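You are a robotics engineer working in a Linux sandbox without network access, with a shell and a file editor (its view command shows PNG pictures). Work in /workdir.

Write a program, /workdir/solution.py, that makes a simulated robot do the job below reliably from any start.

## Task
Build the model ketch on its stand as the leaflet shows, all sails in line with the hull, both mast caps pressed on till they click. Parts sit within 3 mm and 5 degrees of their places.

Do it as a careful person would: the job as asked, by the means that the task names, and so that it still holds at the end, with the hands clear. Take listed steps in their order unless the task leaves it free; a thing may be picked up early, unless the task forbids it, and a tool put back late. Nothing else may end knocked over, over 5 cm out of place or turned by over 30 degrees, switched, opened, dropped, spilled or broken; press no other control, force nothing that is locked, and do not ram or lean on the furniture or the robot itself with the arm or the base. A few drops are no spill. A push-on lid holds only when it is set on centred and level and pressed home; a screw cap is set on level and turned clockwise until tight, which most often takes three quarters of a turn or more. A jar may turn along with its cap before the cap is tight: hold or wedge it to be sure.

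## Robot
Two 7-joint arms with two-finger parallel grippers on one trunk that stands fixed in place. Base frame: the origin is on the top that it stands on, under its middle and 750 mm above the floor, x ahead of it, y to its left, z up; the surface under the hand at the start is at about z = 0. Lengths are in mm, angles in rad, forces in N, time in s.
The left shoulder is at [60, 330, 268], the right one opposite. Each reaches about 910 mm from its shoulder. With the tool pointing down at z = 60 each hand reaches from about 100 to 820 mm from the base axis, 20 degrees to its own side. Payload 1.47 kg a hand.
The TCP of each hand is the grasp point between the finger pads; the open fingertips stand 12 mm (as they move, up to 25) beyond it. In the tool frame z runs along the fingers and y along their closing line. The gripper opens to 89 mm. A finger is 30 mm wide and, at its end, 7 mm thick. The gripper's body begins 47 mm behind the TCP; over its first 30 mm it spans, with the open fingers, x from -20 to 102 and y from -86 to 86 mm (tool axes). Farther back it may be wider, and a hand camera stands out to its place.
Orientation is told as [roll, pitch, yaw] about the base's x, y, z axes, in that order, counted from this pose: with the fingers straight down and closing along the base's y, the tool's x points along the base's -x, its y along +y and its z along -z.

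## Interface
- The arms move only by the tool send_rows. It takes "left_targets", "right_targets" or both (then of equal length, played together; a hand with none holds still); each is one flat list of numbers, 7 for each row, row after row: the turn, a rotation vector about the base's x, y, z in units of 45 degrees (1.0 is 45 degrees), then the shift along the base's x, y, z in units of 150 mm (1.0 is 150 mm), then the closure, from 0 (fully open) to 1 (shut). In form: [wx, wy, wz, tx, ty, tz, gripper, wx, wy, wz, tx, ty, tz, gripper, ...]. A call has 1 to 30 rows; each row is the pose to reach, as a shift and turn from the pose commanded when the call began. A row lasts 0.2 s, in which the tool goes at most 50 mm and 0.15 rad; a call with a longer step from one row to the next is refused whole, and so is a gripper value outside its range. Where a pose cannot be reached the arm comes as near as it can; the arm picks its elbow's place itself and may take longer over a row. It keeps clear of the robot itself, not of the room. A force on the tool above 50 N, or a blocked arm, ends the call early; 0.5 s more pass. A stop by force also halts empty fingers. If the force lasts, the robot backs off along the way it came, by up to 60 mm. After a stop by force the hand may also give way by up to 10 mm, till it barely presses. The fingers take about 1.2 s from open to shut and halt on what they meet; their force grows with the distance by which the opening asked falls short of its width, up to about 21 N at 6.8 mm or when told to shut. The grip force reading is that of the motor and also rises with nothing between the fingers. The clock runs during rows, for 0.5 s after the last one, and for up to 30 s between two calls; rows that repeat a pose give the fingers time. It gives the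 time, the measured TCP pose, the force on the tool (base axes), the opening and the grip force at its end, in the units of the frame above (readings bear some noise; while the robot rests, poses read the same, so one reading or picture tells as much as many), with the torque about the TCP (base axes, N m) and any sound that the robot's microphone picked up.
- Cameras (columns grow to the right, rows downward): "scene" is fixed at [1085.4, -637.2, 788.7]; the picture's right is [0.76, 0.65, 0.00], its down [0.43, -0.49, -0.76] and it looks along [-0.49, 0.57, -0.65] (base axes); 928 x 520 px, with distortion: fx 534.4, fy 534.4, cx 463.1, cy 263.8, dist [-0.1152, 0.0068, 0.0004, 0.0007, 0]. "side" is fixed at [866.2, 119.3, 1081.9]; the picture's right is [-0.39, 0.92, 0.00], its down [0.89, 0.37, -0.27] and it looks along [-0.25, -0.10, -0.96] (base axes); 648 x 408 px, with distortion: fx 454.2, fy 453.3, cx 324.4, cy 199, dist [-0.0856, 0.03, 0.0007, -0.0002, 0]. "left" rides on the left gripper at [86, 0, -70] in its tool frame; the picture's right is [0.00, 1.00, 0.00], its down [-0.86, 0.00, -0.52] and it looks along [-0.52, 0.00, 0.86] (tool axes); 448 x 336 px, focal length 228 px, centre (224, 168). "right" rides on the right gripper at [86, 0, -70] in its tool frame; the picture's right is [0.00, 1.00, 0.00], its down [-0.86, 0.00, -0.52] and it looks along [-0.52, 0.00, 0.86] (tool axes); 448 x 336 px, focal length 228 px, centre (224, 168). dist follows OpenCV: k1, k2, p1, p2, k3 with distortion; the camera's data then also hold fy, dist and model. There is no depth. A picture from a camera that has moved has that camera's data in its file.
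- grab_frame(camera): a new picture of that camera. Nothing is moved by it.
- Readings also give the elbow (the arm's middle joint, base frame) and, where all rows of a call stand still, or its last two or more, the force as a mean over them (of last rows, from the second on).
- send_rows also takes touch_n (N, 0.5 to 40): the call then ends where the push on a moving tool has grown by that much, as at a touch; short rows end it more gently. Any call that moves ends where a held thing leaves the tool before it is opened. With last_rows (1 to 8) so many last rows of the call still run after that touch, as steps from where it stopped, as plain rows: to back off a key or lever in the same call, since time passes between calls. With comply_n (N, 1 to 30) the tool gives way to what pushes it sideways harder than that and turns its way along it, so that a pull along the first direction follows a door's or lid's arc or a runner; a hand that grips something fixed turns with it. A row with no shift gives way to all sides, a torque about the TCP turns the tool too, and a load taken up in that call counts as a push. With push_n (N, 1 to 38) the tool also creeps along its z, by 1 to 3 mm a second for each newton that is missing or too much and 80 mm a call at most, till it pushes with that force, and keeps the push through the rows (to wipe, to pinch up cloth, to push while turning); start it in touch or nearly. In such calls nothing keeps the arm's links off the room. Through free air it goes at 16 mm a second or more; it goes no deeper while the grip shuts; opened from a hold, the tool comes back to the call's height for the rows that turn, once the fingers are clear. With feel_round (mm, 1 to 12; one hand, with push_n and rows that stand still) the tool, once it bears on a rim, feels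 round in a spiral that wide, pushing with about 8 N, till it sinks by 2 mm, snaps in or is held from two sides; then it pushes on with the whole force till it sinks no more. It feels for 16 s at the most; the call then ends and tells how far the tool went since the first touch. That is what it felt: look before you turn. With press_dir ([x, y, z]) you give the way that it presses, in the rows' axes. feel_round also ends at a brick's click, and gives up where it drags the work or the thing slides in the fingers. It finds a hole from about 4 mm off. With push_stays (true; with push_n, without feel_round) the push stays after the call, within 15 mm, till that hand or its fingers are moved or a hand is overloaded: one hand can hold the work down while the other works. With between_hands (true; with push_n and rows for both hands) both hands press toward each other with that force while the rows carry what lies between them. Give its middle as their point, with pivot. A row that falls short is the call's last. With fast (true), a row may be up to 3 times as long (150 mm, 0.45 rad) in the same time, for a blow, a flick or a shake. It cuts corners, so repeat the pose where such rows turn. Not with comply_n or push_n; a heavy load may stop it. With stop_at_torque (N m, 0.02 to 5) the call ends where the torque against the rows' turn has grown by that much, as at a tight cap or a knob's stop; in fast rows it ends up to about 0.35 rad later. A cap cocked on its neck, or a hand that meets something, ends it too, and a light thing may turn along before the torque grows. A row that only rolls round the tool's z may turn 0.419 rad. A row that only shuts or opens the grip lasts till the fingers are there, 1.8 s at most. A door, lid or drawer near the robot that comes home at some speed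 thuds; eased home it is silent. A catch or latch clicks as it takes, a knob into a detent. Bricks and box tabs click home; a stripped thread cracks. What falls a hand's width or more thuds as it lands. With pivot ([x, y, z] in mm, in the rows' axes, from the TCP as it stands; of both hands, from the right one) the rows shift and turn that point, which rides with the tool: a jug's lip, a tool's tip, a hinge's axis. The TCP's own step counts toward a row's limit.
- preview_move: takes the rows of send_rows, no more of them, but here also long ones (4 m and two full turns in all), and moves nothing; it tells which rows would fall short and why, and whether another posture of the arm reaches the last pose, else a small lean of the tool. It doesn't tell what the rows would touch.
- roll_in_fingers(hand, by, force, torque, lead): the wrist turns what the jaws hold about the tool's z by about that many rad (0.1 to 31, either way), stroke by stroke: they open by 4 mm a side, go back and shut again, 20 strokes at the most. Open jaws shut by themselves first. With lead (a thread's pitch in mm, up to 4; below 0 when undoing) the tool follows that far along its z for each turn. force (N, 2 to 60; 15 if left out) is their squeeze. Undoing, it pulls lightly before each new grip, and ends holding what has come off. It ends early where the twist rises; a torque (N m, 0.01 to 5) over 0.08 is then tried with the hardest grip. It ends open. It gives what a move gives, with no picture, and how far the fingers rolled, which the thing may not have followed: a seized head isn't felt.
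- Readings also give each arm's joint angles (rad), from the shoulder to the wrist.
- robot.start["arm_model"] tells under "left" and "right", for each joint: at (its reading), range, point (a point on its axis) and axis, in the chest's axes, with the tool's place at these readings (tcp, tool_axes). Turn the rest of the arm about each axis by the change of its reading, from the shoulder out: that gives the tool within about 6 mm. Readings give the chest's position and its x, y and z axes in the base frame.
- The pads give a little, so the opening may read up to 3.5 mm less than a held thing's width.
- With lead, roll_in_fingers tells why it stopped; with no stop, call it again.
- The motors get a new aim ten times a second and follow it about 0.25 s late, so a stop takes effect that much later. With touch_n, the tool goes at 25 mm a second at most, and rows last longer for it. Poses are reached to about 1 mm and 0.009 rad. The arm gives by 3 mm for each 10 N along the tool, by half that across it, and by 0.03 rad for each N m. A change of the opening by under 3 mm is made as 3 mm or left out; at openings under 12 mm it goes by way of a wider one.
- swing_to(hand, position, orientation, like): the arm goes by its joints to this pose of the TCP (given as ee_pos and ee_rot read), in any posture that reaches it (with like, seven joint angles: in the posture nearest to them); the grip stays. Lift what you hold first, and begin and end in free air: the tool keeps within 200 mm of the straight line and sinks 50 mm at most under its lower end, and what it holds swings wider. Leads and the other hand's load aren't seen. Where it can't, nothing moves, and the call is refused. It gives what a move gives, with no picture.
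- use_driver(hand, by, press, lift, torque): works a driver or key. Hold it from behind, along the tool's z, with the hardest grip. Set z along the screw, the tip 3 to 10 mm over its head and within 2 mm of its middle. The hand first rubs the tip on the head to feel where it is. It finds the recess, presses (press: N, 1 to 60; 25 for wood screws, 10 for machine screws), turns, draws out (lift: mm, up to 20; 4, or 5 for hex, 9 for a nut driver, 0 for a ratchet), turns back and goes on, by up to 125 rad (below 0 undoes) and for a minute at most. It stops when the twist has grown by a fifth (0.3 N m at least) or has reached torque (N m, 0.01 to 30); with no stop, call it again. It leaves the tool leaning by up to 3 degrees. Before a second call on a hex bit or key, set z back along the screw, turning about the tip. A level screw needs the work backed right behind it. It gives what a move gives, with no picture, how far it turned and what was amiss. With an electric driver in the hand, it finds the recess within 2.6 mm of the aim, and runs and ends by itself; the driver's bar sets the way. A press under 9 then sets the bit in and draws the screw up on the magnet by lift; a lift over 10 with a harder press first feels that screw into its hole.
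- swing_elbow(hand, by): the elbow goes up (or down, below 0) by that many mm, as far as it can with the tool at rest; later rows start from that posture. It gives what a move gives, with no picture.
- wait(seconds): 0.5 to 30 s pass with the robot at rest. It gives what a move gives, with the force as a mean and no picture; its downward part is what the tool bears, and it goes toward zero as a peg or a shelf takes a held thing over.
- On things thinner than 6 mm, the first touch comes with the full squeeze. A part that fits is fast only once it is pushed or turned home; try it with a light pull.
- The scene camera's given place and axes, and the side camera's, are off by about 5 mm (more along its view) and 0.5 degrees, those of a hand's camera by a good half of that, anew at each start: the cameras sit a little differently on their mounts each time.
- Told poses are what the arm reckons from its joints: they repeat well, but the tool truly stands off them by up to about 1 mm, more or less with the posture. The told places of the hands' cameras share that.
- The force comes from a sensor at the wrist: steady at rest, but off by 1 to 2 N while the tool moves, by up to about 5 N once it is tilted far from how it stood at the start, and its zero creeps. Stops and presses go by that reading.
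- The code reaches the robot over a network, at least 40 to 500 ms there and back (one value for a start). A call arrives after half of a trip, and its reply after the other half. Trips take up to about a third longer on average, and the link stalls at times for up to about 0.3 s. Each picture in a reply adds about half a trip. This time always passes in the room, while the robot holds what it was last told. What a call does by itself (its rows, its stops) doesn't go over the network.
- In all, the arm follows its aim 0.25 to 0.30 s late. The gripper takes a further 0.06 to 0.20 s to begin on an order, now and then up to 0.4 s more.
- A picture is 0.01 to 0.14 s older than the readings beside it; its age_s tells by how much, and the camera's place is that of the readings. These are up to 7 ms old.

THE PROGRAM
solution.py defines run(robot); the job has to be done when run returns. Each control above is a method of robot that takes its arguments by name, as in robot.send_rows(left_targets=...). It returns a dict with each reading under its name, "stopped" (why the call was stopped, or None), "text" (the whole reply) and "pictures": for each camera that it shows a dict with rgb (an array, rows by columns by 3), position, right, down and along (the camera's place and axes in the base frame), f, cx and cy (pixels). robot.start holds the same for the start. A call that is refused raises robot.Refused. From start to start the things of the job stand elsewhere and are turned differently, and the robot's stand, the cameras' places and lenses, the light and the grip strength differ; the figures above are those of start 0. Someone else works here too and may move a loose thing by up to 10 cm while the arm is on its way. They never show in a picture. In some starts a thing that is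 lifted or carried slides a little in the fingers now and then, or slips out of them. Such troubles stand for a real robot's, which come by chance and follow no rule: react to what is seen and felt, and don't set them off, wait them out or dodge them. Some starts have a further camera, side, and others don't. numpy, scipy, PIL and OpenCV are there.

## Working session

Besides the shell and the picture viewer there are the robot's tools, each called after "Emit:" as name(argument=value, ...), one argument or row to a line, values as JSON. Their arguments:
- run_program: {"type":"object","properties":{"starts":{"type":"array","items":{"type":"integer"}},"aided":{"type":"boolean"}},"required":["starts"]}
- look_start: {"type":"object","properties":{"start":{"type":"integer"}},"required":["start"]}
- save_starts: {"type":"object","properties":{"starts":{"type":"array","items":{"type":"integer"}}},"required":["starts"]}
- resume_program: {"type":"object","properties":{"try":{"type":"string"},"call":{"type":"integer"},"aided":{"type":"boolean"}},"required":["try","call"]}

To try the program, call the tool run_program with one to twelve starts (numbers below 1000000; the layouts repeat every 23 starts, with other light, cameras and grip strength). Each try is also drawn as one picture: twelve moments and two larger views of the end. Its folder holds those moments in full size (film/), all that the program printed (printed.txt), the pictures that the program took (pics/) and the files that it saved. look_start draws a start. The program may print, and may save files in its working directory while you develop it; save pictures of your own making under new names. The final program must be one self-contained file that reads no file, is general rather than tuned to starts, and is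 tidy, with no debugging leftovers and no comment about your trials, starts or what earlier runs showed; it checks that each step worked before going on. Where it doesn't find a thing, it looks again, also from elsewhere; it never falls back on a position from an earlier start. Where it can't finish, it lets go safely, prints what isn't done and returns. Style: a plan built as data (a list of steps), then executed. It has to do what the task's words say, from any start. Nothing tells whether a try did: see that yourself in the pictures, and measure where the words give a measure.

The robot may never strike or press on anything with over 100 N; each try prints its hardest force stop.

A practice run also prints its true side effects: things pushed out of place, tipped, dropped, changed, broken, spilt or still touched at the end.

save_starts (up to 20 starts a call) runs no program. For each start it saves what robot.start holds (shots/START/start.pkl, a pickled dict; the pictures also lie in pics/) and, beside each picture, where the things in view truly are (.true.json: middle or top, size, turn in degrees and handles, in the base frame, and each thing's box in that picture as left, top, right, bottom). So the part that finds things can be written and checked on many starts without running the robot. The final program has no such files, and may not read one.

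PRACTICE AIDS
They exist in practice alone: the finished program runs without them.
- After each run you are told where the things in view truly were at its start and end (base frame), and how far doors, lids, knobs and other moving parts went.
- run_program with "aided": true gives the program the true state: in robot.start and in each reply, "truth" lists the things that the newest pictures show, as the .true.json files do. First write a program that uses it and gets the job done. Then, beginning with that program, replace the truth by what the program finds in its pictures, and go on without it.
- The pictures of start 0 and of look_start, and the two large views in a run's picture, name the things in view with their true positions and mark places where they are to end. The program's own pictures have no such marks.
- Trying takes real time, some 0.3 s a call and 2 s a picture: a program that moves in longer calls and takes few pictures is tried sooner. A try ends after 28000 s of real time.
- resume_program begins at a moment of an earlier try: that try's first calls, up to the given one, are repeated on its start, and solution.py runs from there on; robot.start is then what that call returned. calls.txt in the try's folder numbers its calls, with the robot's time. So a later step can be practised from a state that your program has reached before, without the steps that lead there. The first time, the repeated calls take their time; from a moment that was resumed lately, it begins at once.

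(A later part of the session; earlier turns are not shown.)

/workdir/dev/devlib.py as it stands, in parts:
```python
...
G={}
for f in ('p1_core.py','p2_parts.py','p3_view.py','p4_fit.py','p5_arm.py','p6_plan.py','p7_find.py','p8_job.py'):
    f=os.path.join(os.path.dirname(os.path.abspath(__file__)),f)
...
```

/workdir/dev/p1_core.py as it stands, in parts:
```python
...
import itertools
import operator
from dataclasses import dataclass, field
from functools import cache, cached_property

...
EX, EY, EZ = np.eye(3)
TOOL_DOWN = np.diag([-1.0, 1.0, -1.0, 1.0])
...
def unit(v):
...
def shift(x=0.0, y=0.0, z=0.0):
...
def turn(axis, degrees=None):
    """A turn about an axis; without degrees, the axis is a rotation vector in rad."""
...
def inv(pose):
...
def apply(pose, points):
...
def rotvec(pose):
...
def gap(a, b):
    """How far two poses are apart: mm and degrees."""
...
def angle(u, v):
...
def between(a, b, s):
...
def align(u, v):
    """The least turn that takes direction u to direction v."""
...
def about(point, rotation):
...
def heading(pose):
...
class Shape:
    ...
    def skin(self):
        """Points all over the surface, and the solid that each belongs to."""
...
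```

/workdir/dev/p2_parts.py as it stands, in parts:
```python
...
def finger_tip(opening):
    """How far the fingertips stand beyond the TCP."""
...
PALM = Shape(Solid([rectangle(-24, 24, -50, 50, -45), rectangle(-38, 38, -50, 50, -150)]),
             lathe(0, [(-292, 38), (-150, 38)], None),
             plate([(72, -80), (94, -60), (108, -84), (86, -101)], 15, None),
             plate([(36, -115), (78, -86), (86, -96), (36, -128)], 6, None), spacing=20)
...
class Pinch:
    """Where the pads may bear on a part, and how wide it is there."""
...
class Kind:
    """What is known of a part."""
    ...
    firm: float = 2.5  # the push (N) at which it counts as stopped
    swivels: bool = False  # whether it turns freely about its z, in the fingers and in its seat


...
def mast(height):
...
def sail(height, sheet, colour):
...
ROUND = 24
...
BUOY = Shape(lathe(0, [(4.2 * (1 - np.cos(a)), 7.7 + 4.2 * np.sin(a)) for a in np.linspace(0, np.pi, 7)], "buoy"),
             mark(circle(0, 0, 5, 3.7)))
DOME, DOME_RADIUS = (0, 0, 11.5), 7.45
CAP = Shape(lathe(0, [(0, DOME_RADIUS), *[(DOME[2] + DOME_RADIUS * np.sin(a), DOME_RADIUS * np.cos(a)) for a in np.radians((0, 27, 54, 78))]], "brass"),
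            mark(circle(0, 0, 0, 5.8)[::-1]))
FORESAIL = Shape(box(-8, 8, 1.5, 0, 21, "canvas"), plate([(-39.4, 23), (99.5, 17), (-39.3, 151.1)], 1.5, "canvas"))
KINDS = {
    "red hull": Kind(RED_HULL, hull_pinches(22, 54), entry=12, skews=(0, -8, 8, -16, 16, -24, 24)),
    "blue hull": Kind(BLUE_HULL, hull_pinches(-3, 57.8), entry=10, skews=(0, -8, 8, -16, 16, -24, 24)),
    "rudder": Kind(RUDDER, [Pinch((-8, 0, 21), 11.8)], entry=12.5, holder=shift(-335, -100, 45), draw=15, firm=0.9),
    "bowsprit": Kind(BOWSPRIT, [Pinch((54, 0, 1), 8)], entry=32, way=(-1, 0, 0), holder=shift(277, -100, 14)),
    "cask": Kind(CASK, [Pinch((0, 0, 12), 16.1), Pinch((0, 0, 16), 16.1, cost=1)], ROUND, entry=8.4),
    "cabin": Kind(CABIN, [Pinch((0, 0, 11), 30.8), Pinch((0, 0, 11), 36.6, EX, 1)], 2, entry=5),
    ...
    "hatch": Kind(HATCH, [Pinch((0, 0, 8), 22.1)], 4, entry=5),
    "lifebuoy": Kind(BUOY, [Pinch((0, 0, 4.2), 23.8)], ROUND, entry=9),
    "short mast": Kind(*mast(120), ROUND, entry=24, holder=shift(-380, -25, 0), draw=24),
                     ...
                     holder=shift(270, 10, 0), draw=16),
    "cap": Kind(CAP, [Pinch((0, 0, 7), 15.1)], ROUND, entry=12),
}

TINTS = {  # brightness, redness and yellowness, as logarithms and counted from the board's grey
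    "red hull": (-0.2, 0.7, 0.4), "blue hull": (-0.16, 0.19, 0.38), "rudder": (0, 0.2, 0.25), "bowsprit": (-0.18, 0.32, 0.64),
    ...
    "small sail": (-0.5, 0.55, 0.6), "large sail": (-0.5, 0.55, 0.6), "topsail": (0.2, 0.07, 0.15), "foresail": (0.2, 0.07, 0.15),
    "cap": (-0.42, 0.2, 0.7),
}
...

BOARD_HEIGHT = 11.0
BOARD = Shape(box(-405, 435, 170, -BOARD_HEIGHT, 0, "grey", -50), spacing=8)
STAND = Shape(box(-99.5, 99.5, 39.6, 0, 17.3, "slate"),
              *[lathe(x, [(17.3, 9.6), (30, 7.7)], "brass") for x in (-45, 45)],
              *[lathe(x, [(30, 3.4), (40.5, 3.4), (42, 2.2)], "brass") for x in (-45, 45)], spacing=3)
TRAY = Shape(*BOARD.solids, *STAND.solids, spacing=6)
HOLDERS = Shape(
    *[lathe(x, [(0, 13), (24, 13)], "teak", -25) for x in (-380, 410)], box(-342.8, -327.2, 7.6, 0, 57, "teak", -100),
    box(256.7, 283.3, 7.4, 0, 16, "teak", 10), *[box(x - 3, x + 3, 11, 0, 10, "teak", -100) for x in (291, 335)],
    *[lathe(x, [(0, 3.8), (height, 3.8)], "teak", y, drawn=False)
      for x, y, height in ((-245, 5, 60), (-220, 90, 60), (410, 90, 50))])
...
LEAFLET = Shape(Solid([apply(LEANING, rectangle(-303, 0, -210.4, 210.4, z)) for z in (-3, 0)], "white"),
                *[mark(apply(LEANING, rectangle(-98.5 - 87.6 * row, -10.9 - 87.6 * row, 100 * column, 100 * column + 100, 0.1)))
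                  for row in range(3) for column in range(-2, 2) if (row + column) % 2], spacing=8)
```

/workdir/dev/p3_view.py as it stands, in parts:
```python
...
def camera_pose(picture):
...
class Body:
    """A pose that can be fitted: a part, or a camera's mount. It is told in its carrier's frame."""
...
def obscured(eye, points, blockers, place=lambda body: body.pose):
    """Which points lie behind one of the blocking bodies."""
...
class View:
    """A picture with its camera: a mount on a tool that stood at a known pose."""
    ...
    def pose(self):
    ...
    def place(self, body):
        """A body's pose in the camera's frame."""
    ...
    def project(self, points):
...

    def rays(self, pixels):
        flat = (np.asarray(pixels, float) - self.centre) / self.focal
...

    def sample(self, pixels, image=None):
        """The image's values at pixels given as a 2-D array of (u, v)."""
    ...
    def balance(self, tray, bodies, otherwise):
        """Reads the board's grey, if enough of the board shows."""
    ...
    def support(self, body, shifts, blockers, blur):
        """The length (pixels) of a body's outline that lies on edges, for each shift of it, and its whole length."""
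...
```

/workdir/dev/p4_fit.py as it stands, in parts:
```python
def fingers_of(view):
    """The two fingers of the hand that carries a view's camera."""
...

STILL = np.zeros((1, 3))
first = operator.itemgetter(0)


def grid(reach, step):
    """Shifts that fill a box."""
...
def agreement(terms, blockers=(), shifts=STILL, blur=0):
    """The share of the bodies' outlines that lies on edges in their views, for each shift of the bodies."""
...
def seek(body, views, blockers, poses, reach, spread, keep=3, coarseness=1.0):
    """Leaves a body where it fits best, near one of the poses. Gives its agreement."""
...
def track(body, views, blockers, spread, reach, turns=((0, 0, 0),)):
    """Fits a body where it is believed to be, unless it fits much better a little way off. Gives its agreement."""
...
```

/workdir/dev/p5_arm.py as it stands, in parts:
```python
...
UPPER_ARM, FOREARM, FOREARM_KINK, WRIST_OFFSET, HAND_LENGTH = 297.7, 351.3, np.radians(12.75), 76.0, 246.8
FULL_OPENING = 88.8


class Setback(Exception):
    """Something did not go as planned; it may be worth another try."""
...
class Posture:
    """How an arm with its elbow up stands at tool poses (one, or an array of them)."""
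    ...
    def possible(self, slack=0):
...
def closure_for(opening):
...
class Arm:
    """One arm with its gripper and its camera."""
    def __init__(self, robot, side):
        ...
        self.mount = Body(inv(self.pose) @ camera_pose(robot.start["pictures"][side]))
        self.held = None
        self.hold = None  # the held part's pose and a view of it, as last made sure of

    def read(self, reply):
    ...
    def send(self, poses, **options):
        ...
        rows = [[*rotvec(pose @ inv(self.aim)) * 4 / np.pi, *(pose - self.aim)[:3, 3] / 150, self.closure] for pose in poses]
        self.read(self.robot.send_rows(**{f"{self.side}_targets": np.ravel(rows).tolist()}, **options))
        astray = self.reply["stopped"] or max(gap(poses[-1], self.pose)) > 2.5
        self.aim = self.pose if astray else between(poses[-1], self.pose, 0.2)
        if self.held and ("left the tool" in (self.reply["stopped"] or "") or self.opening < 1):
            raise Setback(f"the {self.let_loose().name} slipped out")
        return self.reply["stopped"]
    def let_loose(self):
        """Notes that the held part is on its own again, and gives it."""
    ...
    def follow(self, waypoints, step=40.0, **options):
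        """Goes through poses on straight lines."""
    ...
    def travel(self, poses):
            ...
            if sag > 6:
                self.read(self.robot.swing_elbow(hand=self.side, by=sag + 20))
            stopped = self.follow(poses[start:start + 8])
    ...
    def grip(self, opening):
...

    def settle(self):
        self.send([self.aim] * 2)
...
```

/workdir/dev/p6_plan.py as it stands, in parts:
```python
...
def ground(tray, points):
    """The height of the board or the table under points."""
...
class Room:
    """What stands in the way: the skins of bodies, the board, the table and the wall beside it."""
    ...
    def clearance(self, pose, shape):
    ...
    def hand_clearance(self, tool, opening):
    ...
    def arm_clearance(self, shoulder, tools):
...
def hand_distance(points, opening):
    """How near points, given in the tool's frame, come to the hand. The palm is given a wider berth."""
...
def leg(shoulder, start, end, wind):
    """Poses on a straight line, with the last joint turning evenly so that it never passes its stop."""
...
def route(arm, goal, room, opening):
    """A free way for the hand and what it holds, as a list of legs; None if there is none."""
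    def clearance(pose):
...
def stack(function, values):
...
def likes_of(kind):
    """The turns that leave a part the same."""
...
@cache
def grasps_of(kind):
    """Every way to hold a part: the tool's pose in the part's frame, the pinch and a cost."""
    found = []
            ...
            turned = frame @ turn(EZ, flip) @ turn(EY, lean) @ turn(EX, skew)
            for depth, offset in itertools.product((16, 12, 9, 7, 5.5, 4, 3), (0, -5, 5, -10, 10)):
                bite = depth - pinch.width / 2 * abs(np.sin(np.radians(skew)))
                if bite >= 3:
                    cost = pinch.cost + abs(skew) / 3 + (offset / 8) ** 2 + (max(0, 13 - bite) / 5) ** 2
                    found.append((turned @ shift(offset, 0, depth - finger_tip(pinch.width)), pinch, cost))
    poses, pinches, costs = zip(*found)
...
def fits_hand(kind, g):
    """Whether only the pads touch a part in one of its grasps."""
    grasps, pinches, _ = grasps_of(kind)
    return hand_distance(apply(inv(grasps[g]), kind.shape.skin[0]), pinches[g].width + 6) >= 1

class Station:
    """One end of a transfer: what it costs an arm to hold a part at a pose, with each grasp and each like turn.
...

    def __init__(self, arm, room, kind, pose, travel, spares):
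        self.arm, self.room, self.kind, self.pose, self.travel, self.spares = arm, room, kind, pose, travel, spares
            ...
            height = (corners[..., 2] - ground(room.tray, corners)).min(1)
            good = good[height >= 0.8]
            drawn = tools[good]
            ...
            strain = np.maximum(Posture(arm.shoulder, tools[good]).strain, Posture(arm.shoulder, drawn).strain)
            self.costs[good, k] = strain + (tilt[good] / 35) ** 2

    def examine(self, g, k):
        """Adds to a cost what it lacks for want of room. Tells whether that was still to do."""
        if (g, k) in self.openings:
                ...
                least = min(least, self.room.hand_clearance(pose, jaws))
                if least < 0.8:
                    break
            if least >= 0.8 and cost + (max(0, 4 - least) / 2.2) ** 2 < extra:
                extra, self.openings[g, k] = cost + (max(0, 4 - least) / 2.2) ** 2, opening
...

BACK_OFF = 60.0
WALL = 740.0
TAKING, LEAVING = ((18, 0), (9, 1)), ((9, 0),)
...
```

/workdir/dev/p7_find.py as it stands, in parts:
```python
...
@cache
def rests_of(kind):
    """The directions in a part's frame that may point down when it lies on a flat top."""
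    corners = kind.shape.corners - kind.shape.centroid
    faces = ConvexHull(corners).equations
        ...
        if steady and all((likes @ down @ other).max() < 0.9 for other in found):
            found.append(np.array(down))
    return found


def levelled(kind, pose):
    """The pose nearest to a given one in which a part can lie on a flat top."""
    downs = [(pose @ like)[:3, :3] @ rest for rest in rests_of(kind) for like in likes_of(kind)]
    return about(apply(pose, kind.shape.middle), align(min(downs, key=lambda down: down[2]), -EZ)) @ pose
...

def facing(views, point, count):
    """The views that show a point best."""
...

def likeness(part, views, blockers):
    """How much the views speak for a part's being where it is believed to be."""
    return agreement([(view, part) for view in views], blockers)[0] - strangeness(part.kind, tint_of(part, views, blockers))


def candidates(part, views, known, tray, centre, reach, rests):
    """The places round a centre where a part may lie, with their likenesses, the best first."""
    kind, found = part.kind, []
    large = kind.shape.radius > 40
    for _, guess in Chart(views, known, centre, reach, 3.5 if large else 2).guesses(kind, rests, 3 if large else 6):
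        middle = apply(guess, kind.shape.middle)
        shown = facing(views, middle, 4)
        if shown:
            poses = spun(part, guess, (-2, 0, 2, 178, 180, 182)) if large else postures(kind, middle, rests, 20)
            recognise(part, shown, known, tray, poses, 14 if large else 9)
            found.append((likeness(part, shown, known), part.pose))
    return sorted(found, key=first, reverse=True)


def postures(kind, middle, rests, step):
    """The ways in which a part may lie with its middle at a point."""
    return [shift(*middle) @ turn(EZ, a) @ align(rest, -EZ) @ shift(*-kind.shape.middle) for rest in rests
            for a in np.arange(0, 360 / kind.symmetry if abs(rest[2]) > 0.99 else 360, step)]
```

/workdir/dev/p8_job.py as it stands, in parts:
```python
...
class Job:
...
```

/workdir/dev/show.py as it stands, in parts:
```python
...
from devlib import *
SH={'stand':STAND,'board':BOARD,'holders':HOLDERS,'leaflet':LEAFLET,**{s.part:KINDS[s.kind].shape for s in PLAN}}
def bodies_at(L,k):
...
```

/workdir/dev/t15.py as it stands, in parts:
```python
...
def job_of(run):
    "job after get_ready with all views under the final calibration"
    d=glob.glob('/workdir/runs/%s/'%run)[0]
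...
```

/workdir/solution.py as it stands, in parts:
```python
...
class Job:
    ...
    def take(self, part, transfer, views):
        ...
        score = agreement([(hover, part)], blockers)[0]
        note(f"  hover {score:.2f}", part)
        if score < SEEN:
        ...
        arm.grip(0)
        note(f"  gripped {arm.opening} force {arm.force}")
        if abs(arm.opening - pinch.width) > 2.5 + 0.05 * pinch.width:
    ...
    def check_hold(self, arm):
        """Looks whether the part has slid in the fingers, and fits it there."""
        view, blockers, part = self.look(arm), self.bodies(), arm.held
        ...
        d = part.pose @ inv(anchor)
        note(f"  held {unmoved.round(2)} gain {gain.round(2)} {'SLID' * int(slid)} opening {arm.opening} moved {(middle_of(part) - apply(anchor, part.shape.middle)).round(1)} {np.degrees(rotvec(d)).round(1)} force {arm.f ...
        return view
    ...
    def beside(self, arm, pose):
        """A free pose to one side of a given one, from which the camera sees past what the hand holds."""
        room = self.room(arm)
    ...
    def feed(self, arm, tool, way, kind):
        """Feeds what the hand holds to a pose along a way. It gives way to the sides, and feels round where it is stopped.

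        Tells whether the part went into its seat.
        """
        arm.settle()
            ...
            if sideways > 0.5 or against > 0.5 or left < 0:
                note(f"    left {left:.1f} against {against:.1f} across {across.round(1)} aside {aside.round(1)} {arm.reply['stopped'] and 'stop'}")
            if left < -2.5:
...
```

```bash
cd /workdir/dev; python - <<'E'
s=open('p6_plan.py').read()
s=s.replace("itertools.product((16, 12, 9, 7, 5.5, 4, 3), (0, -5, 5, -10, 10)):\n                bite = depth - pinch.width / 2 * abs(np.sin(np.radians(skew)))\n                if bite >= 3:\n                    cost = pinch.cost + abs(skew) / 3 + (offset / 8) ** 2 + (max(0, 13 - bite) / 5) ** 2\n                    found.append((turned @ shift(offset, 0, depth - finger_tip(pinch.width)), pinch, cost))",
"itertools.product((16, 12, 9, 7, 5.5, 4, 3, 2.3), (0, -5, 5, -10, 10, -12.5, 12.5)):\n                depth = bite + pinch.width / 2 * abs(np.sin(np.radians(skew)))\n                cost = pinch.cost + abs(skew) / 3 + (offset / 8) ** 2 + (max(0, 13 - bite) / 5) ** 2 + 3 * (abs(offset) > 10) + 3 * (bite < 3)\n                found.append((turned @ shift(offset, 0, depth - finger_tip(pinch.width)), pinch, cost))").replace("for depth, offset in itertools","for bite, offset in itertools")
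s=s.replace("good = good[height >= 0.8]","good = good[height >= 0.5]").replace("if least < 0.8:","if least < 0.5:").replace("if least >= 0.8 and","if least >= 0.5 and")
open('p6_plan.py','w').write(s)
E
cat > t21.py <<'E'
from t20 import *
for s,n in eval(sys.argv[1]):
    job=job_of('025_start%d'%s)
    for (k,m),p in P.items():
        if k==s: job.parts[m].pose=p
    p=job.parts[n]
    if n=='lifebuoy': p.pose=lowered(p.shape,p.pose,ground(job.board.pose,middle_of(p)))
    c=middle_of(p);b=job.bodies(p)
    T=stations(job,p,b,p.pose,EZ*(p.kind.draw+20),TAKING);reach=[int(np.isfinite(t.costs.min(1)).sum()) for t in T];C=[t.costs.copy() for t in T];tr=plan_transfer(T,T,90)
    print(s,n,c.round(),'reach',reach,tr and ('%.1f'%tr.cost,tr.grasp[:3,3].round(1),tr.grasp[:3,2].round(2),tr.pinch.width))
    if not tr:
      for t,cs in zip(T,C):
        for g in np.argsort(cs.min(1)+grasps_of(p.kind)[2])[:4]:
            if not np.isfinite(cs[g].min()): break
            k=cs[g].argmin();tool=p.pose@t.turns[k]@t.grasps[g]
            print('    ',t.arm.side,'%.1f'%cs[g,k],t.grasps[g][:3,3],tool[:3,2],fits_hand(p.kind,g),[round(t.room.hand_clearance(tool,t.widths[g]+x),1) for x in (0,9)],round(t.room.arm_clearance(t.arm.shoulder,tool[None])),Posture(t.arm.shoulder,np.array([tool@shift(z=-60),shift(z=30)@tool])).possible())
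E
python t21.py "[(1,'dinghy'),(11,'dinghy'),(5,'lifebuoy'),(10,'lifebuoy'),(11,'lifebuoy'),(19,'lifebuoy'),(5,'blue hull'),(10,'blue hull'),(5,'red hull'),(15,'main cap')]"
```

```text
1 dinghy [780. -77.  14.] reach [92, 60] ('13.8', array([ 0. , -8.1, 25.1]), array([-0.  ,  0.87, -0.5 ]), 53)
11 dinghy [ 784. -158.   14.] reach [0, 244] ('23.5', array([12.7,  0. , 28.8]), array([-0.87,  0.  , -0.5 ]), 23.8)
5 lifebuoy [856. -77.  15.] reach [0, 8] None
     right 5.1 [-3.85 -0.   29.75] [ 0.53  0.3  -0.79] True [np.float64(0.5), np.float64(0.9)] -11 [ True  True]
     right 5.1 [ 3.85  0.   29.75] [ 0.53  0.3  -0.79] True [np.float64(0.5), np.float64(0.9)] -11 [ True  True]
     right 5.8 [-3.85  0.   29.75] [ 0.61 -0.   -0.79] True [np.float64(0.6), np.float64(0.7)] -14 [ True  True]
     right 5.8 [ 3.85  0.   29.75] [ 0.61 -0.   -0.79] True [np.float64(0.6), np.float64(0.7)] -14 [ True  True]
10 lifebuoy [ 753. -100.   15.] reach [6, 48] ('14.7', array([-3.8,  0. , 28.6]), array([-0.26,  0.  , -0.97]), 23.8)
11 lifebuoy [785. -61.   4.] reach [4, 16] ('24.4', array([-0.5, -0. , 30. ]), array([ 0.5 ,  0.  , -0.87]), 23.8)
19 lifebuoy [597.  67.  15.] reach [76, 76] ('7.3', array([ 0. ,  0. , 26.1]), array([ 0.,  0., -1.]), 23.8)
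5 blue hull [823. 118.  34.] reach [346, 0] None
     left 6.7 [-1.31  1.73  8.6 ] [ 0.28 -0.76 -0.59] False [np.float64(-11.4), np.float64(-11.4)] -28 [ True  True]
     left 6.7 [-1.31  1.73  8.6 ] [ 0.28 -0.76 -0.59] False [np.float64(-0.5), np.float64(-0.1)] -28 [ True  True]
     left 4.6 [-1.92  2.83 10.92] [ 0.28 -0.58 -0.76] False [np.float64(-0.9), np.float64(-0.4)] 15 [ True  True]
     left 4.6 [-1.92  2.83 10.92] [ 0.28 -0.58 -0.76] False [np.float64(-0.9), np.float64(-0.4)] 15 [ True  True]
10 blue hull [807. 276.  35.] reach [840, 0] ('27.8', array([-35.6,  -3. ,  12.4]), array([-0.48,  0.28, -0.83]), 57.8)
5 red hull [ 825. -328.   25.] reach [0, 442] ('29.0', array([28.2,  3.2, 38.4]), array([ 0.59, -0.28, -0.76]), 54)
15 main cap [787. -96.   8.] reach [32, 280] None
     left 6.3 [22.68  0.    7.  ] [ 0.7  -0.08 -0.71] True [np.float64(-11.8), np.float64(-15.0)] 7 [ True  True]
     left 6.3 [-22.68   0.     7.  ] [ 0.7  -0.08 -0.71] True [np.float64(-11.8), np.float64(-15.0)] 7 [ True  True]
     left 6.2 [-22.68   0.    12.  ] [ 0.7  -0.08 -0.71] True [np.float64(-11.8), np.float64(-15.0)] 5 [ True  True]
     left 6.2 [22.68  0.   12.  ] [ 0.7  -0.08 -0.71] True [np.float64(-11.8), np.float64(-15.0)] 5 [ True  True]
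     right 1.1 [-21.8    0.     4.13] [ 0.27  0.1  -0.96] True [np.float64(-1.5), np.float64(-13.1)] 13 [ True  True]
     right 1.1 [21.8   0.    4.13] [ 0.27  0.1  -0.96] True [np.float64(-1.5), np.float64(-13.1)] 13 [ True  True]
     right 1.1 [-21.8   -0.     4.13] [ 0.27  0.1  -0.96] True [np.float64(-1.5), np.float64(-13.1)] 13 [ True  True]
     right 1.1 [21.8   0.    4.13] [ 0.27  0.1  -0.96] True [np.float64(-1.5), np.float64(-13.1)] 13 [ True  True]
```

```bash
cd /workdir/dev; python - <<'E'
s=open('p6_plan.py').read()
s=s.replace('''    return hand_distance(apply(inv(grasps[g]), kind.shape.skin[0]), pinches[g].width + 6) >= 1''','''    askew = np.linalg.norm(np.cross(grasps[g][:3, 1], pinches[g].across))
    return hand_distance(apply(inv(grasps[g]), kind.shape.skin[0]), pinches[g].width + 6 + 20 * askew) >= 1''')
open('p6_plan.py','w').write(s)
s=open('p2_parts.py').read()
s=s.replace('''[Pinch((0, 0, 7), 15.1)], ROUND''','''[Pinch((0, 0, 7), 15.1), Pinch((0, 0, 9.5), 19, EZ, 4)], ROUND''')
s=s.replace('''Pinch((0, 0, 16), 16.1, cost=1)], ROUND''','''Pinch((0, 0, 16), 16.1, cost=1), Pinch((0, 0, 10), 20, EZ, 2)], ROUND''')
open('p2_parts.py','w').write(s)
E
python t21.py "[(5,'blue hull'),(10,'blue hull'),(5,'red hull'),(15,'main cap')]"
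```

```text
5 blue hull [823. 118.  34.] reach [346, 0] ('28.9', array([-3.9,  2.8, 12.4]), array([-0.59, -0.28, -0.76]), 57.8)
10 blue hull [807. 276.  35.] reach [840, 0] ('24.0', array([-30.1,  -2.8,  11.1]), array([-0.68,  0.28, -0.68]), 57.8)
5 red hull [ 825. -328.   25.] reach [0, 442] ('29.0', array([28.2,  3.2, 38.4]), array([ 0.59, -0.28, -0.76]), 54)
15 main cap [787. -96.   8.] reach [688, 1144] ('17.0', array([-20.5,   9.4,   9.5]), array([ 0.79, -0.61,  0.  ]), 19)
```

```bash
cd /workdir/dev; cat > p8_job.py <<'E'


# ---------------------------------------------------------------- the plan

@dataclass
class Step:
    """What is to be done with a part; for a fit, also what it goes onto and where on that."""
    action: str
    part: str
    parent: str = None
    seat: tuple = None


PLAN = [
    Step("fit", "red hull", "stand", (0, 0, 29.5)),
    Step("fit", "blue hull", "red hull", (0, 0, 46.8)),
    Step("fit", "rudder", "blue hull", (-143, 0, -2)),
    Step("fit", "bowsprit", "blue hull", (120, 0, 4.2)),
    Step("fit", "cask", "blue hull", (-29, 0, 0)),
    Step("fit", "hatch", "blue hull", (76, 0, 0)),
    Step("fit", "dinghy", "blue hull", (13, 0, 0)),
    Step("fit", "cabin", "blue hull", (-62, 0, 0)),
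    Step("fit", "lifebuoy", "cabin", (0, 0, 19.4)),
    Step("fit", "short mast", "blue hull", (-95, 0, 0)),
    Step("fit", "long mast", "blue hull", (50, 0, 0)),
    Step("fit", "small sail", "short mast", (0, 0, 24)),
    Step("fit", "large sail", "long mast", (0, 0, 24)),
    Step("fit", "topsail", "long mast", (0, 0, 118)),
    Step("fit", "foresail", "blue hull", (103, 0, 0)),
    Step("fit", "mizzen cap", "short mast", (0, 0, 108)),
    Step("press", "mizzen cap"),
    Step("fit", "main cap", "long mast", (0, 0, 184)),
    Step("press", "main cap"),
    *[Step("check", name) for name in ("rudder", "bowsprit", "cask", "hatch", "dinghy", "cabin", "lifebuoy", "foresail")],
    Step("trim", "large sail"),
    Step("trim", "topsail"),
    Step("trim", "small sail"),
]
TRIES = 7


# ---------------------------------------------------------------- the workplace: what is where, moving and looking

HOME_HEIGHT = 340.0
SURVEY = ((-330, 40), (-350, -150), (-120, -170), (-100, 20), (130, 20), (130, -170), (370, -150), (350, 40))
SEEN = 0.25  # the likeness from which a part counts as seen


@dataclass(eq=False)
class Part(Body):
    kind: Kind = None
    parent: Body = None
    seat: np.ndarray = None
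    support: str = "ground"  # or "holder" or "seat"; None while it is not known where it fell
    tumbled: bool = False  # whether it may lie any way up
    handy: bool = False  # whether it lies so that one move will take it to its seat
    built: bool = False
    misses: list = field(default_factory=list)  # tool poses with which it could not be taken


def swivelled(pose, degrees):
    return [pose @ turn(EZ, a) for a in degrees]


def middle_of(body):
    return apply(body.pose, body.shape.middle)


class Workplace:
    def __init__(self, robot):
        self.robot = robot
        self.arms = [Arm(robot, side) for side in ("left", "right")]
        self.greys = {arm.side: np.array([4.8, 0.05, 0.12]) for arm in self.arms}
        self.stand, self.board, self.holders, self.leaflet = (
            Body(None, shape, name) for shape, name in
            ((STAND, "stand"), (BOARD, "board"), (HOLDERS, "holders"), (LEAFLET, "leaflet")))
        self.parts = {}
        for step in PLAN:
            if step.action == "fit":
                kind = KINDS[step.part]
                self.parts[step.part] = Part(None, kind.shape, step.part, kind=kind, seat=shift(*step.seat),
                                             parent=self.parts.get(step.parent, self.stand))

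    def bodies(self, *but):
        """All that stands in a known place."""
        known = [self.stand, self.holders, self.leaflet, *self.parts.values()]
        return [b for b in known if b.pose is not None and b.carrier is None and b not in but]

    def room(self, arm, bodies=None):
        parked = [Body(self.home(other), PALM) for other in self.arms if other is not arm]
        return Room(self.board.pose, (self.bodies() if bodies is None else bodies) + parked)

    def goal(self, part):
        """Where a part belongs. On a mast it follows the mast's lean, but stays in line with the hull."""
        parent = part.parent
        if parent is not self.stand and not parent.built:
            return self.goal(parent) @ part.seat
        pose = parent.pose
        if parent is not self.stand and parent.kind.symmetry == ROUND:
            keel = parent.parent.pose
            pose = shift(*pose[:3, 3] - keel[:3, 3]) @ about(keel[:3, 3], align(keel[:3, 2], pose[:3, 2])) @ keel
        return pose @ part.seat

    def level(self, body):
        """The height at which the stand, or a part on it, belongs."""
        return BOARD_HEIGHT if body is self.stand else self.level(body.parent) + body.seat[2, 3]

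    def riders(self, body):
        built = [part for part in self.parts.values() if part.built and part.parent is body]
        return built + [rider for part in built for rider in self.riders(part)]

    @staticmethod
    def home(arm):
        side = np.sign(arm.shoulder[1])
        return shift(390, 420 * side, HOME_HEIGHT) @ turn(EZ, 90 * side) @ TOOL_DOWN

    def away(self, arm):
        """The other arms that are not at home."""
        return [other for other in self.arms if other is not arm and gap(other.pose, self.home(other))[0] > 20]

    def move(self, arm, goal, opening=None):
        """Brings a hand to a pose by a free way, once the other one is out of the way."""
        for other in self.away(arm):
            self.travel(other, self.home(other))
        self.travel(arm, goal, opening)

    def travel(self, arm, goal, opening=None):
        wide = arm.opening if opening is None else max(opening, arm.opening)
        legs = route(arm, goal, self.room(arm), wide)
        if legs is None:
            raise Setback("no free way")
        for k, poses in enumerate(legs):
            if opening is not None and k == len(legs) // 2:
                arm.closure = closure_for(opening)
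            stopped = arm.travel(poses[1:-1:2] + poses[-1:])
            if stopped:
                raise Setback(f"stopped on the way: {stopped}")
        if gap(arm.pose, goal)[0] > 3 and (arm.follow([goal]) or gap(arm.pose, goal)[0] > 3):
            raise Setback("the arm falls short")
        if opening is not None and abs(arm.opening - opening) > 2:
            arm.grip(opening)

    def look(self, arm):
        view = arm.look()
        view.balance(self.board.pose, self.bodies(), self.greys[arm.side])
        self.greys[arm.side] = view.grey
        return view

    def look_at(self, body, distance, earlier=(), arms=None, opening=80):
        """Takes a picture of a body from a free place with a clear view, away from the earlier views."""
        target, blockers, found = middle_of(body), self.bodies(body), []
        sample = apply(body.pose, body.shape.skin[0][::max(1, len(body.shape.skin[0]) // 40)])
        for arm in arms or self.arms:
            poses, costs = viewpoints(arm, target, distance, [view.pose[:3, 3] for view in earlier])
            costs += len(self.away(arm)) + np.linalg.norm(target - arm.shoulder) / 100
            room, best = self.room(arm), np.inf
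            for k in np.argsort(costs):
                if costs[k] >= best:
                    break
                if room.hand_clearance(poses[k], FULL_OPENING) >= 12 and room.arm_clearance(arm.shoulder, poses[k:k + 1]) > 10:
                    cost = costs[k] + 8 * obscured((poses[k] @ arm.mount.pose)[:3, 3], sample, blockers).mean()
                    found.append((cost, arm, poses[k]))
                    best = min(best, cost)
        if not found:
            raise Setback(f"no view of the {body.name}")
        _, arm, pose = min(found, key=first)
        self.move(arm, pose, opening)
        return self.look(arm)

    def inspect(self, body, count=2, views=(), arms=None):
        """Close views of a body: the given ones and new ones, up to a count."""
        views = list(views)
        while len(views) < count:
            views.append(self.look_at(body, 135 + 0.8 * body.shape.radius, views, arms))
        return views

    def survey(self, centre, reach, distance, views=()):
        """Views that together show the table round a centre: the given ones, and new ones for what they lack."""
        views, spots = list(views), apply(centre, grid((*reach, 0), 30))
        spots = spots[~obscured(centre[:3, 3] + 5000 * EZ, spots, self.bodies())]
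        for k in itertools.count():
            if not len(spots):
                return views
            if k == len(views):
                crowd = (np.linalg.norm(spots[:, None] - spots, axis=2) < 0.45 * distance).sum(1)
                spot = spots[crowd.argmax()]
                spots = spots[np.linalg.norm(spots - spot, axis=1) > 50]
                views.append(self.look_at(Body(shift(*spot), CAP, "table"), distance))
            spots = spots[~views[k].shows(spots, 1.6 * distance, self.bodies())]

    # ---- getting ready

    def get_ready(self):
        """Finds the tray and the leaflet, calibrates the hands' cameras and finds the loose parts."""
        for arm in self.arms:
            arm.follow([shift(z=max(0, HOME_HEIGHT - arm.pose[2, 3])) @ arm.pose])
            arm.travel(leg(arm.shoulder, arm.pose, self.home(arm), arm.wind)[0][::-2][::-1])
        picture = self.robot.grab_frame(camera="scene")["pictures"]["scene"]
        overview = View(picture, Body(camera_pose(picture)))
        self.set_tray(find_tray(overview))
        self.leaflet.pose = find_leaflet([overview], self.board.pose)
        views = [self.look_at(Body(self.board.pose @ shift(*spot), CAP, "tray"), 330, opening=opening)
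                 for spot, opening in zip(SURVEY, itertools.cycle((30, 55, FULL_OPENING, 70)))]
        for arm in self.arms:
            self.fit_fingers(arm, [arm.first_view, *views])
        tray = Body(self.board.pose, TRAY)
        track(tray, views, (), (5, 5, 1, 0.1, 0.1, 1), (25, 25, 0), [(0, 0, a) for a in (-1, 0, 1)])
        self.set_tray(tray.pose)
        views += self.calibrate(views)
        fit([(overview, tray)], {overview.mount: (8, 8, 8, 0.7, 0.7, 0.7)}, (), (10, 8, 6, 4, 3, 2))
        self.leaflet.pose = find_leaflet([overview], self.board.pose)
        self.find_parts(views)

    def set_tray(self, pose):
        """Takes the tray to lie flat on the table at a pose, with the parts that come in holders in them."""
        pose = shift(*pose[:2, 3], BOARD_HEIGHT) @ turn(EZ, heading(pose))
        self.stand.pose = self.board.pose = self.holders.pose = pose
        for part in self.parts.values():
            if part.kind.holder is not None:
                part.pose, part.support = pose @ part.kind.holder, "holder"

    @staticmethod
    def fit_fingers(arm, views):
        """Corrects the camera's place on the hand by where it sees the fingers."""
        terms = [(view, finger) for view in views if view.side == arm.side for finger in fingers_of(view)]
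        for reach, step, blur in ((8, 1.0, 1.5), (1.6, 0.4, 0)):
            shifts = grid([reach] * 3, step)
            arm.mount.pose = shift(*-shifts[agreement(terms, (), shifts, blur).argmax()]) @ arm.mount.pose
        fit(terms, {arm.mount: (2, 2, 2, 0.3, 0.3, 0.3)}, reaches=(3, 2, 2))

    def calibrate(self, earlier):
        """Fits each camera's mount from views all round the stand, and brings both arms to agree on where that is."""
        stands, taken = [], []
        for arm in self.arms:
            taken += self.inspect(self.stand, 4, arms=[arm])
            views = [view for view in [arm.first_view, *earlier, *taken] if view.side == arm.side]
            stand = Body(self.stand.pose, STAND)
            terms = [(view, body) for view in views for body in [stand, *fingers_of(view)]]
            fit(terms, {stand: (2, 2, 1, 0.1, 0.1, 0.5), arm.mount: (1, 1, 1, 0.35, 0.35, 0.35)}, self.bodies(self.stand), (5, 4, 3, 2, 2))
            stands.append(stand.pose)
        self.set_tray(between(*stands, 0.5))
        for arm, stand in zip(self.arms, stands):
            arm.offset = (self.stand.pose - stand)[:3, 3]
            arm.pose = arm.aim = shift(*arm.offset) @ arm.pose
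            note(f"offset {arm.offset.round(1)}")
        return taken

    # ---- finding parts

    def find_parts(self, views):
        """Finds the loose parts: the hulls first, then the small ones, each where it is likeliest."""
        centre, reach = self.board.pose @ shift(0, -80), (480, 170)
        views = self.survey(centre, reach, 330, views)
        for large in (True, False):
            missing = [part for part in self.parts.values() if part.pose is None and (part.shape.radius > LARGE) == large]
            offers = [(score, kind, pose) for kind in dict.fromkeys(part.kind for part in missing)
                      for score, pose in candidates(kind, False, views, self.bodies(), self.board.pose, centre, np.add(reach, 50))]
            for score, kind, pose in sorted(offers, key=first, reverse=True):
                part = next((part for part in missing if part.kind is kind and part.pose is None), None)
                clear = all(other.shape.distance(apply(inv(other.pose) @ pose, kind.shape.skin[0])) > -3 for other in self.bodies())
                if part and clear and score > SEEN:
                    part.pose = pose
                    note(f"found {part.name} {score:.2f}", part)
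        for part in self.parts.values():
            if part.pose is None:
                self.search(part)

    def locate(self, part):
        """Looks closely at a part and fits it; searches for it if it is not where it was."""
        if part.pose is None or part.support is None or self.examine(part) < SEEN:
            self.search(part)

    def search(self, part):
        """Looks for a part: in its holder or its seat if it was last near these, round that place, and then everywhere."""
        tray, kind, part.handy = self.board.pose, part.kind, False
        rounds = [(tray @ shift(0, -40), (540, 210), distance) for distance in (330, 220)]
        if part.pose is not None:
            last, part.tumbled = middle_of(part), part.tumbled or part.support != "ground"
            rounds.insert(0, (shift(*last[:2], BOARD_HEIGHT), (150, 150), 300))
            places = {"seat": self.goal(part), "holder": None if kind.holder is None else tray @ kind.holder}
            places.pop(part.support, None)
            for part.support, part.pose in places.items():
                if part.pose is not None and np.linalg.norm((middle_of(part) - last)[:2]) < 40 and self.examine(part) > SEEN + 0.1:
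                    return
        part.support = "ground"
        for centre, reach, distance in rounds:
            part.pose = None
            views = self.survey(centre, reach, distance)
            offers = candidates(kind, part.tumbled, views, self.bodies(), tray, centre, np.add(reach, 30))
            note(f"  search {part.name} {len(views)} views {[round(float(score), 2) for score, _ in offers]}")
            for score, part.pose in offers[:3]:
                if score > 0.1 and self.examine(part) > SEEN + 0.05:
                    return
            part.pose, part.tumbled = None, True
        raise Setback(f"the {part.name} is nowhere to be seen")

    def examine(self, part, views=()):
        """Fits a part in close views, near where it is believed to be. Gives its likeness."""
        views = self.inspect(part, 2, views)
        if part.support == "holder":
            track(part, views, self.bodies(part), RESTING, (6, 6, 0), [(0, 0, a) for a in range(-32, 33, 4)])
        elif part.support == "seat":
            self.fit_seat(part, views)
            self.fit_seated(part, views)
        else:
            believed = part.pose
            while lead_of_best(part, believed, views, self.bodies(part), self.board.pose) < 0.05 and len(views) < 5:
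                views = self.inspect(part, len(views) + 1, views)
        score = likeness(part, views, self.bodies(part))
        note(f"  examined {part.name} {part.support} {len(views)} views {score:.2f} ({agreement([(v, part) for v in views], self.bodies(part))[0]:.2f})", part)
        return score

    def fit_seat(self, part, views):
        """Fits what a part goes onto; all that is built on that goes along."""
        parent, before = part.parent, part.parent.pose
        blockers = [*self.bodies(parent), part]
        if parent.pivot:
            turns = [(a, b, 0) for a in (-2, -1, 0, 1, 2) for b in (-2, -1, 0, 1, 2)]
            score = track(parent, views, blockers, (0.7, 0.7, 0.7, 1, 1, 0), (0, 0, 0), turns)
        else:
            parent.pose = shift(*before[:2, 3], self.level(parent)) @ turn(EZ, heading(before))
            score = track(parent, views, blockers, (1, 1, 0.3, 0.4, 0.1, 0.3), (6, 6, 0), [(0, 0, a) for a in (-1, 0, 1)])
        note(f"    seat {score:.2f} moved {(apply(parent.pose, part.seat[:3, 3]) - apply(before, part.seat[:3, 3])).round(1)} {np.degrees(rotvec(parent.pose @ inv(before))).round(1)}")
        if score < 0.2:
            parent.pose = before
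        for rider in self.riders(parent):
            rider.pose = parent.pose @ inv(before) @ rider.pose

    def fit_seated(self, part, views):
        """Fits a part that was let go in its seat, from where it belongs and from where it was let go."""
        goal = self.goal(part)
        like = min(goal @ likes_of(part.kind), key=lambda pose: gap(pose, part.pose)[1])
        turns = [(0, 0, a) for a in range(-30, 31, 2)] if part.kind.swivels else [(0, 0, 0), *np.r_[np.eye(3), -np.eye(3)] * 3]
        found = []
        for part.pose, doubt in ((like, 0), (part.pose, 0.02)):
            found.append((track(part, views, self.bodies(part), (1, 1, 1, 1.5, 1.5, 2), (4, 4, 4), turns) - doubt, part.pose))
        part.pose = max(found, key=first)[1]
E
cat > p9_do.py <<'E'


# ---------------------------------------------------------------- the job

PROBES = np.array([(r * np.cos(a), r * np.sin(a)) for r, n in ((1.5, 4), (2.8, 8)) for a in np.arange(n) * 2 * np.pi / n])
EASY, HARD = 17, 45  # the costs up to which a transfer is made at once, and at all


class Job(Workplace):

    # ---- choosing how to move a part

    def foreseen(self, part):
        """What will stand round a part when its turn has come."""
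        earlier = [p for p in itertools.takewhile(lambda p: p is not part, self.parts.values()) if not p.built]
        return self.bodies(part, *earlier) + [Body(self.goal(p), p.shape) for p in earlier]

    def stations(self, part, bodies, pose, travel, spares):
        return [Station(arm, self.room(arm, bodies), part.kind, pose, travel, spares, part.misses * (spares is TAKING))
                for arm in self.arms]

    @staticmethod
    def way_out(part):
        """The shift that takes a part clear of its support."""
        if part.support == "seat":
            return drawing(part.kind, part.pose, part.kind.entry + 3)
        return EZ * (20 + part.kind.draw * (part.support == "holder"))

    def arrivals(self, part):
        goal = self.goal(part)
        return self.stations(part, self.foreseen(part), goal, drawing(part.kind, goal, part.kind.entry + 3), LEAVING)

    def direct(self, part):
        takes = self.stations(part, self.foreseen(part), part.pose, self.way_out(part), TAKING)
        return plan_transfer(takes, self.arrivals(part), HARD)

    def stopover(self, part, limit):
        """A free place on the board from which a part is easier to fit, and the transfer to it; None if there is none."""
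        now, later = self.bodies(part), self.foreseen(part)
        takes, arrivals = self.stations(part, now, part.pose, self.way_out(part), TAKING), self.arrivals(part)
        bounds = [plan_transfer(ends, ends, limit) for ends in (takes, arrivals)]
        if None in bounds:
            return None
        found, enough = [], sum(bound.cost for bound in bounds) + 10
        for pose in free_places(part, self.board.pose, now + later, [arm.shoulder for arm in self.arms]):
            there = plan_transfer(takes, self.stations(part, now, pose, 20 * EZ, LEAVING), limit)
            if there:
                onward = plan_transfer(self.stations(part, later, pose, 20 * EZ, TAKING), arrivals, limit)
                if onward or limit == HARD:
                    found.append((there.cost + (onward.cost if onward else HARD + angle(pose[:3, 2], EZ) / 5), there, pose))
                    enough += 0.5
            if found and min(found, key=first)[0] < enough:
                break
        note(f"  stopovers {[round(float(f[0])) for f in found]} enough {enough:.0f}")
        return min(found, key=first)[1:] if found else None

    def make_handy(self, part):
        """Moves a part to a better place if it would be hard to take to its seat from where it lies."""
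        for _ in range(3):
            direct = self.direct(part)
            if not direct or direct.cost > EASY:
                self.locate(part)
                direct = self.direct(part)
            note(f"  handy? {part.name} {direct and round(float(direct.cost))}")
            stopover = None if direct and direct.cost <= EASY else self.stopover(part, direct.cost - 4 if direct else HARD)
            if stopover is None:
                part.handy = direct is not None
                return
            transfer, pose = stopover
            self.take(part, transfer)
            self.lay(transfer.arm, pose @ transfer.last, 20 * EZ, "ground")

    # ---- handling

    def take(self, part, transfer):
        arm, pinch = transfer.arm, transfer.pinch
        part.pose = part.pose @ transfer.first
        tool = part.pose @ transfer.grasp
        note(f"  take {part.name} {arm.side} cost {transfer.cost:.1f} tilt {angle(tool[:3, 2], -EZ):.0f} grasp {transfer.grasp[:3, 3].round(1)} z {transfer.grasp[:3, 2].round(2)} x {transfer.grasp[:3, 0].round(2)} open {transfer.opening}")
        self.move(arm, tool @ shift(z=-BACK_OFF), transfer.opening)
        hover, blockers = self.look(arm), self.bodies(part)
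        track(part, [hover], blockers, (1, 1, 0.2, 0.4, 0.4, 0.7), (3, 3, 0))
        score = likeness(part, [hover], blockers)
        note(f"    hover {score:.2f}", part)
        if score < SEEN - 0.1:
            part.misses.append(tool)
            raise Setback(f"the {part.name} is not to be seen under the hand")
        tool = part.pose @ transfer.grasp
        arm.follow([tool @ shift(z=-finger_tip(pinch.width) - 20)])
        if arm.follow([tool], touch_n=5) and gap(arm.pose, tool)[0] > 2:
            part.misses.append(tool)
            raise Setback(f"the fingers met something beside the {part.name}")
        fit([(hover, part), (self.look(arm), part)], {part: (0.7, 0.7, 0.2, 0.4, 0.4, 0.7)}, blockers, (3, 2, 2))
        arm.grip(0)
        note(f"    gripped {arm.opening} force {arm.force}")
        if abs(arm.opening - pinch.width) > 2.5 + 0.05 * pinch.width:
            arm.grip(transfer.opening)
            part.misses.append(tool)
            raise Setback(f"the grip missed the {part.name}")
        arm.source = part.pose, self.way_out(part), part.support
        held = inv(arm.pose) @ part.pose
        point, across = apply(held, pinch.point), held[:3, :3] @ pinch.across
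        if len(part.kind.skews) == 1:
            held = about(point, align(across, EY * np.sign(across[1]))) @ held
        part.pose, part.carrier, part.support, part.handy, part.built = shift(y=-point[1]) @ held, arm.side, None, False, False
        arm.held, part.misses = part, []
        arm.hold = part.pose, self.look(arm)
        arm.follow([shift(*arm.source[1]) @ arm.aim], step=12)
        self.check_hold(arm)

    def check_hold(self, arm):
        """Looks whether the part has slid in the fingers, and fits it there."""
        view, blockers, part = self.look(arm), self.bodies(), arm.held
        part.pose, earlier = arm.hold
        before = anchor = part.pose

        def scores():
            return np.array([agreement([(v, part)], blockers)[0] for v in (view, earlier)])

        if part.kind.swivels:
            seek(part, [view], blockers, swivelled(before, range(-8, 9)), (0, 0, 0), HELD, 2)
        else:
            fit([(view, part)], {part: HELD}, blockers, (3, 2, 2))
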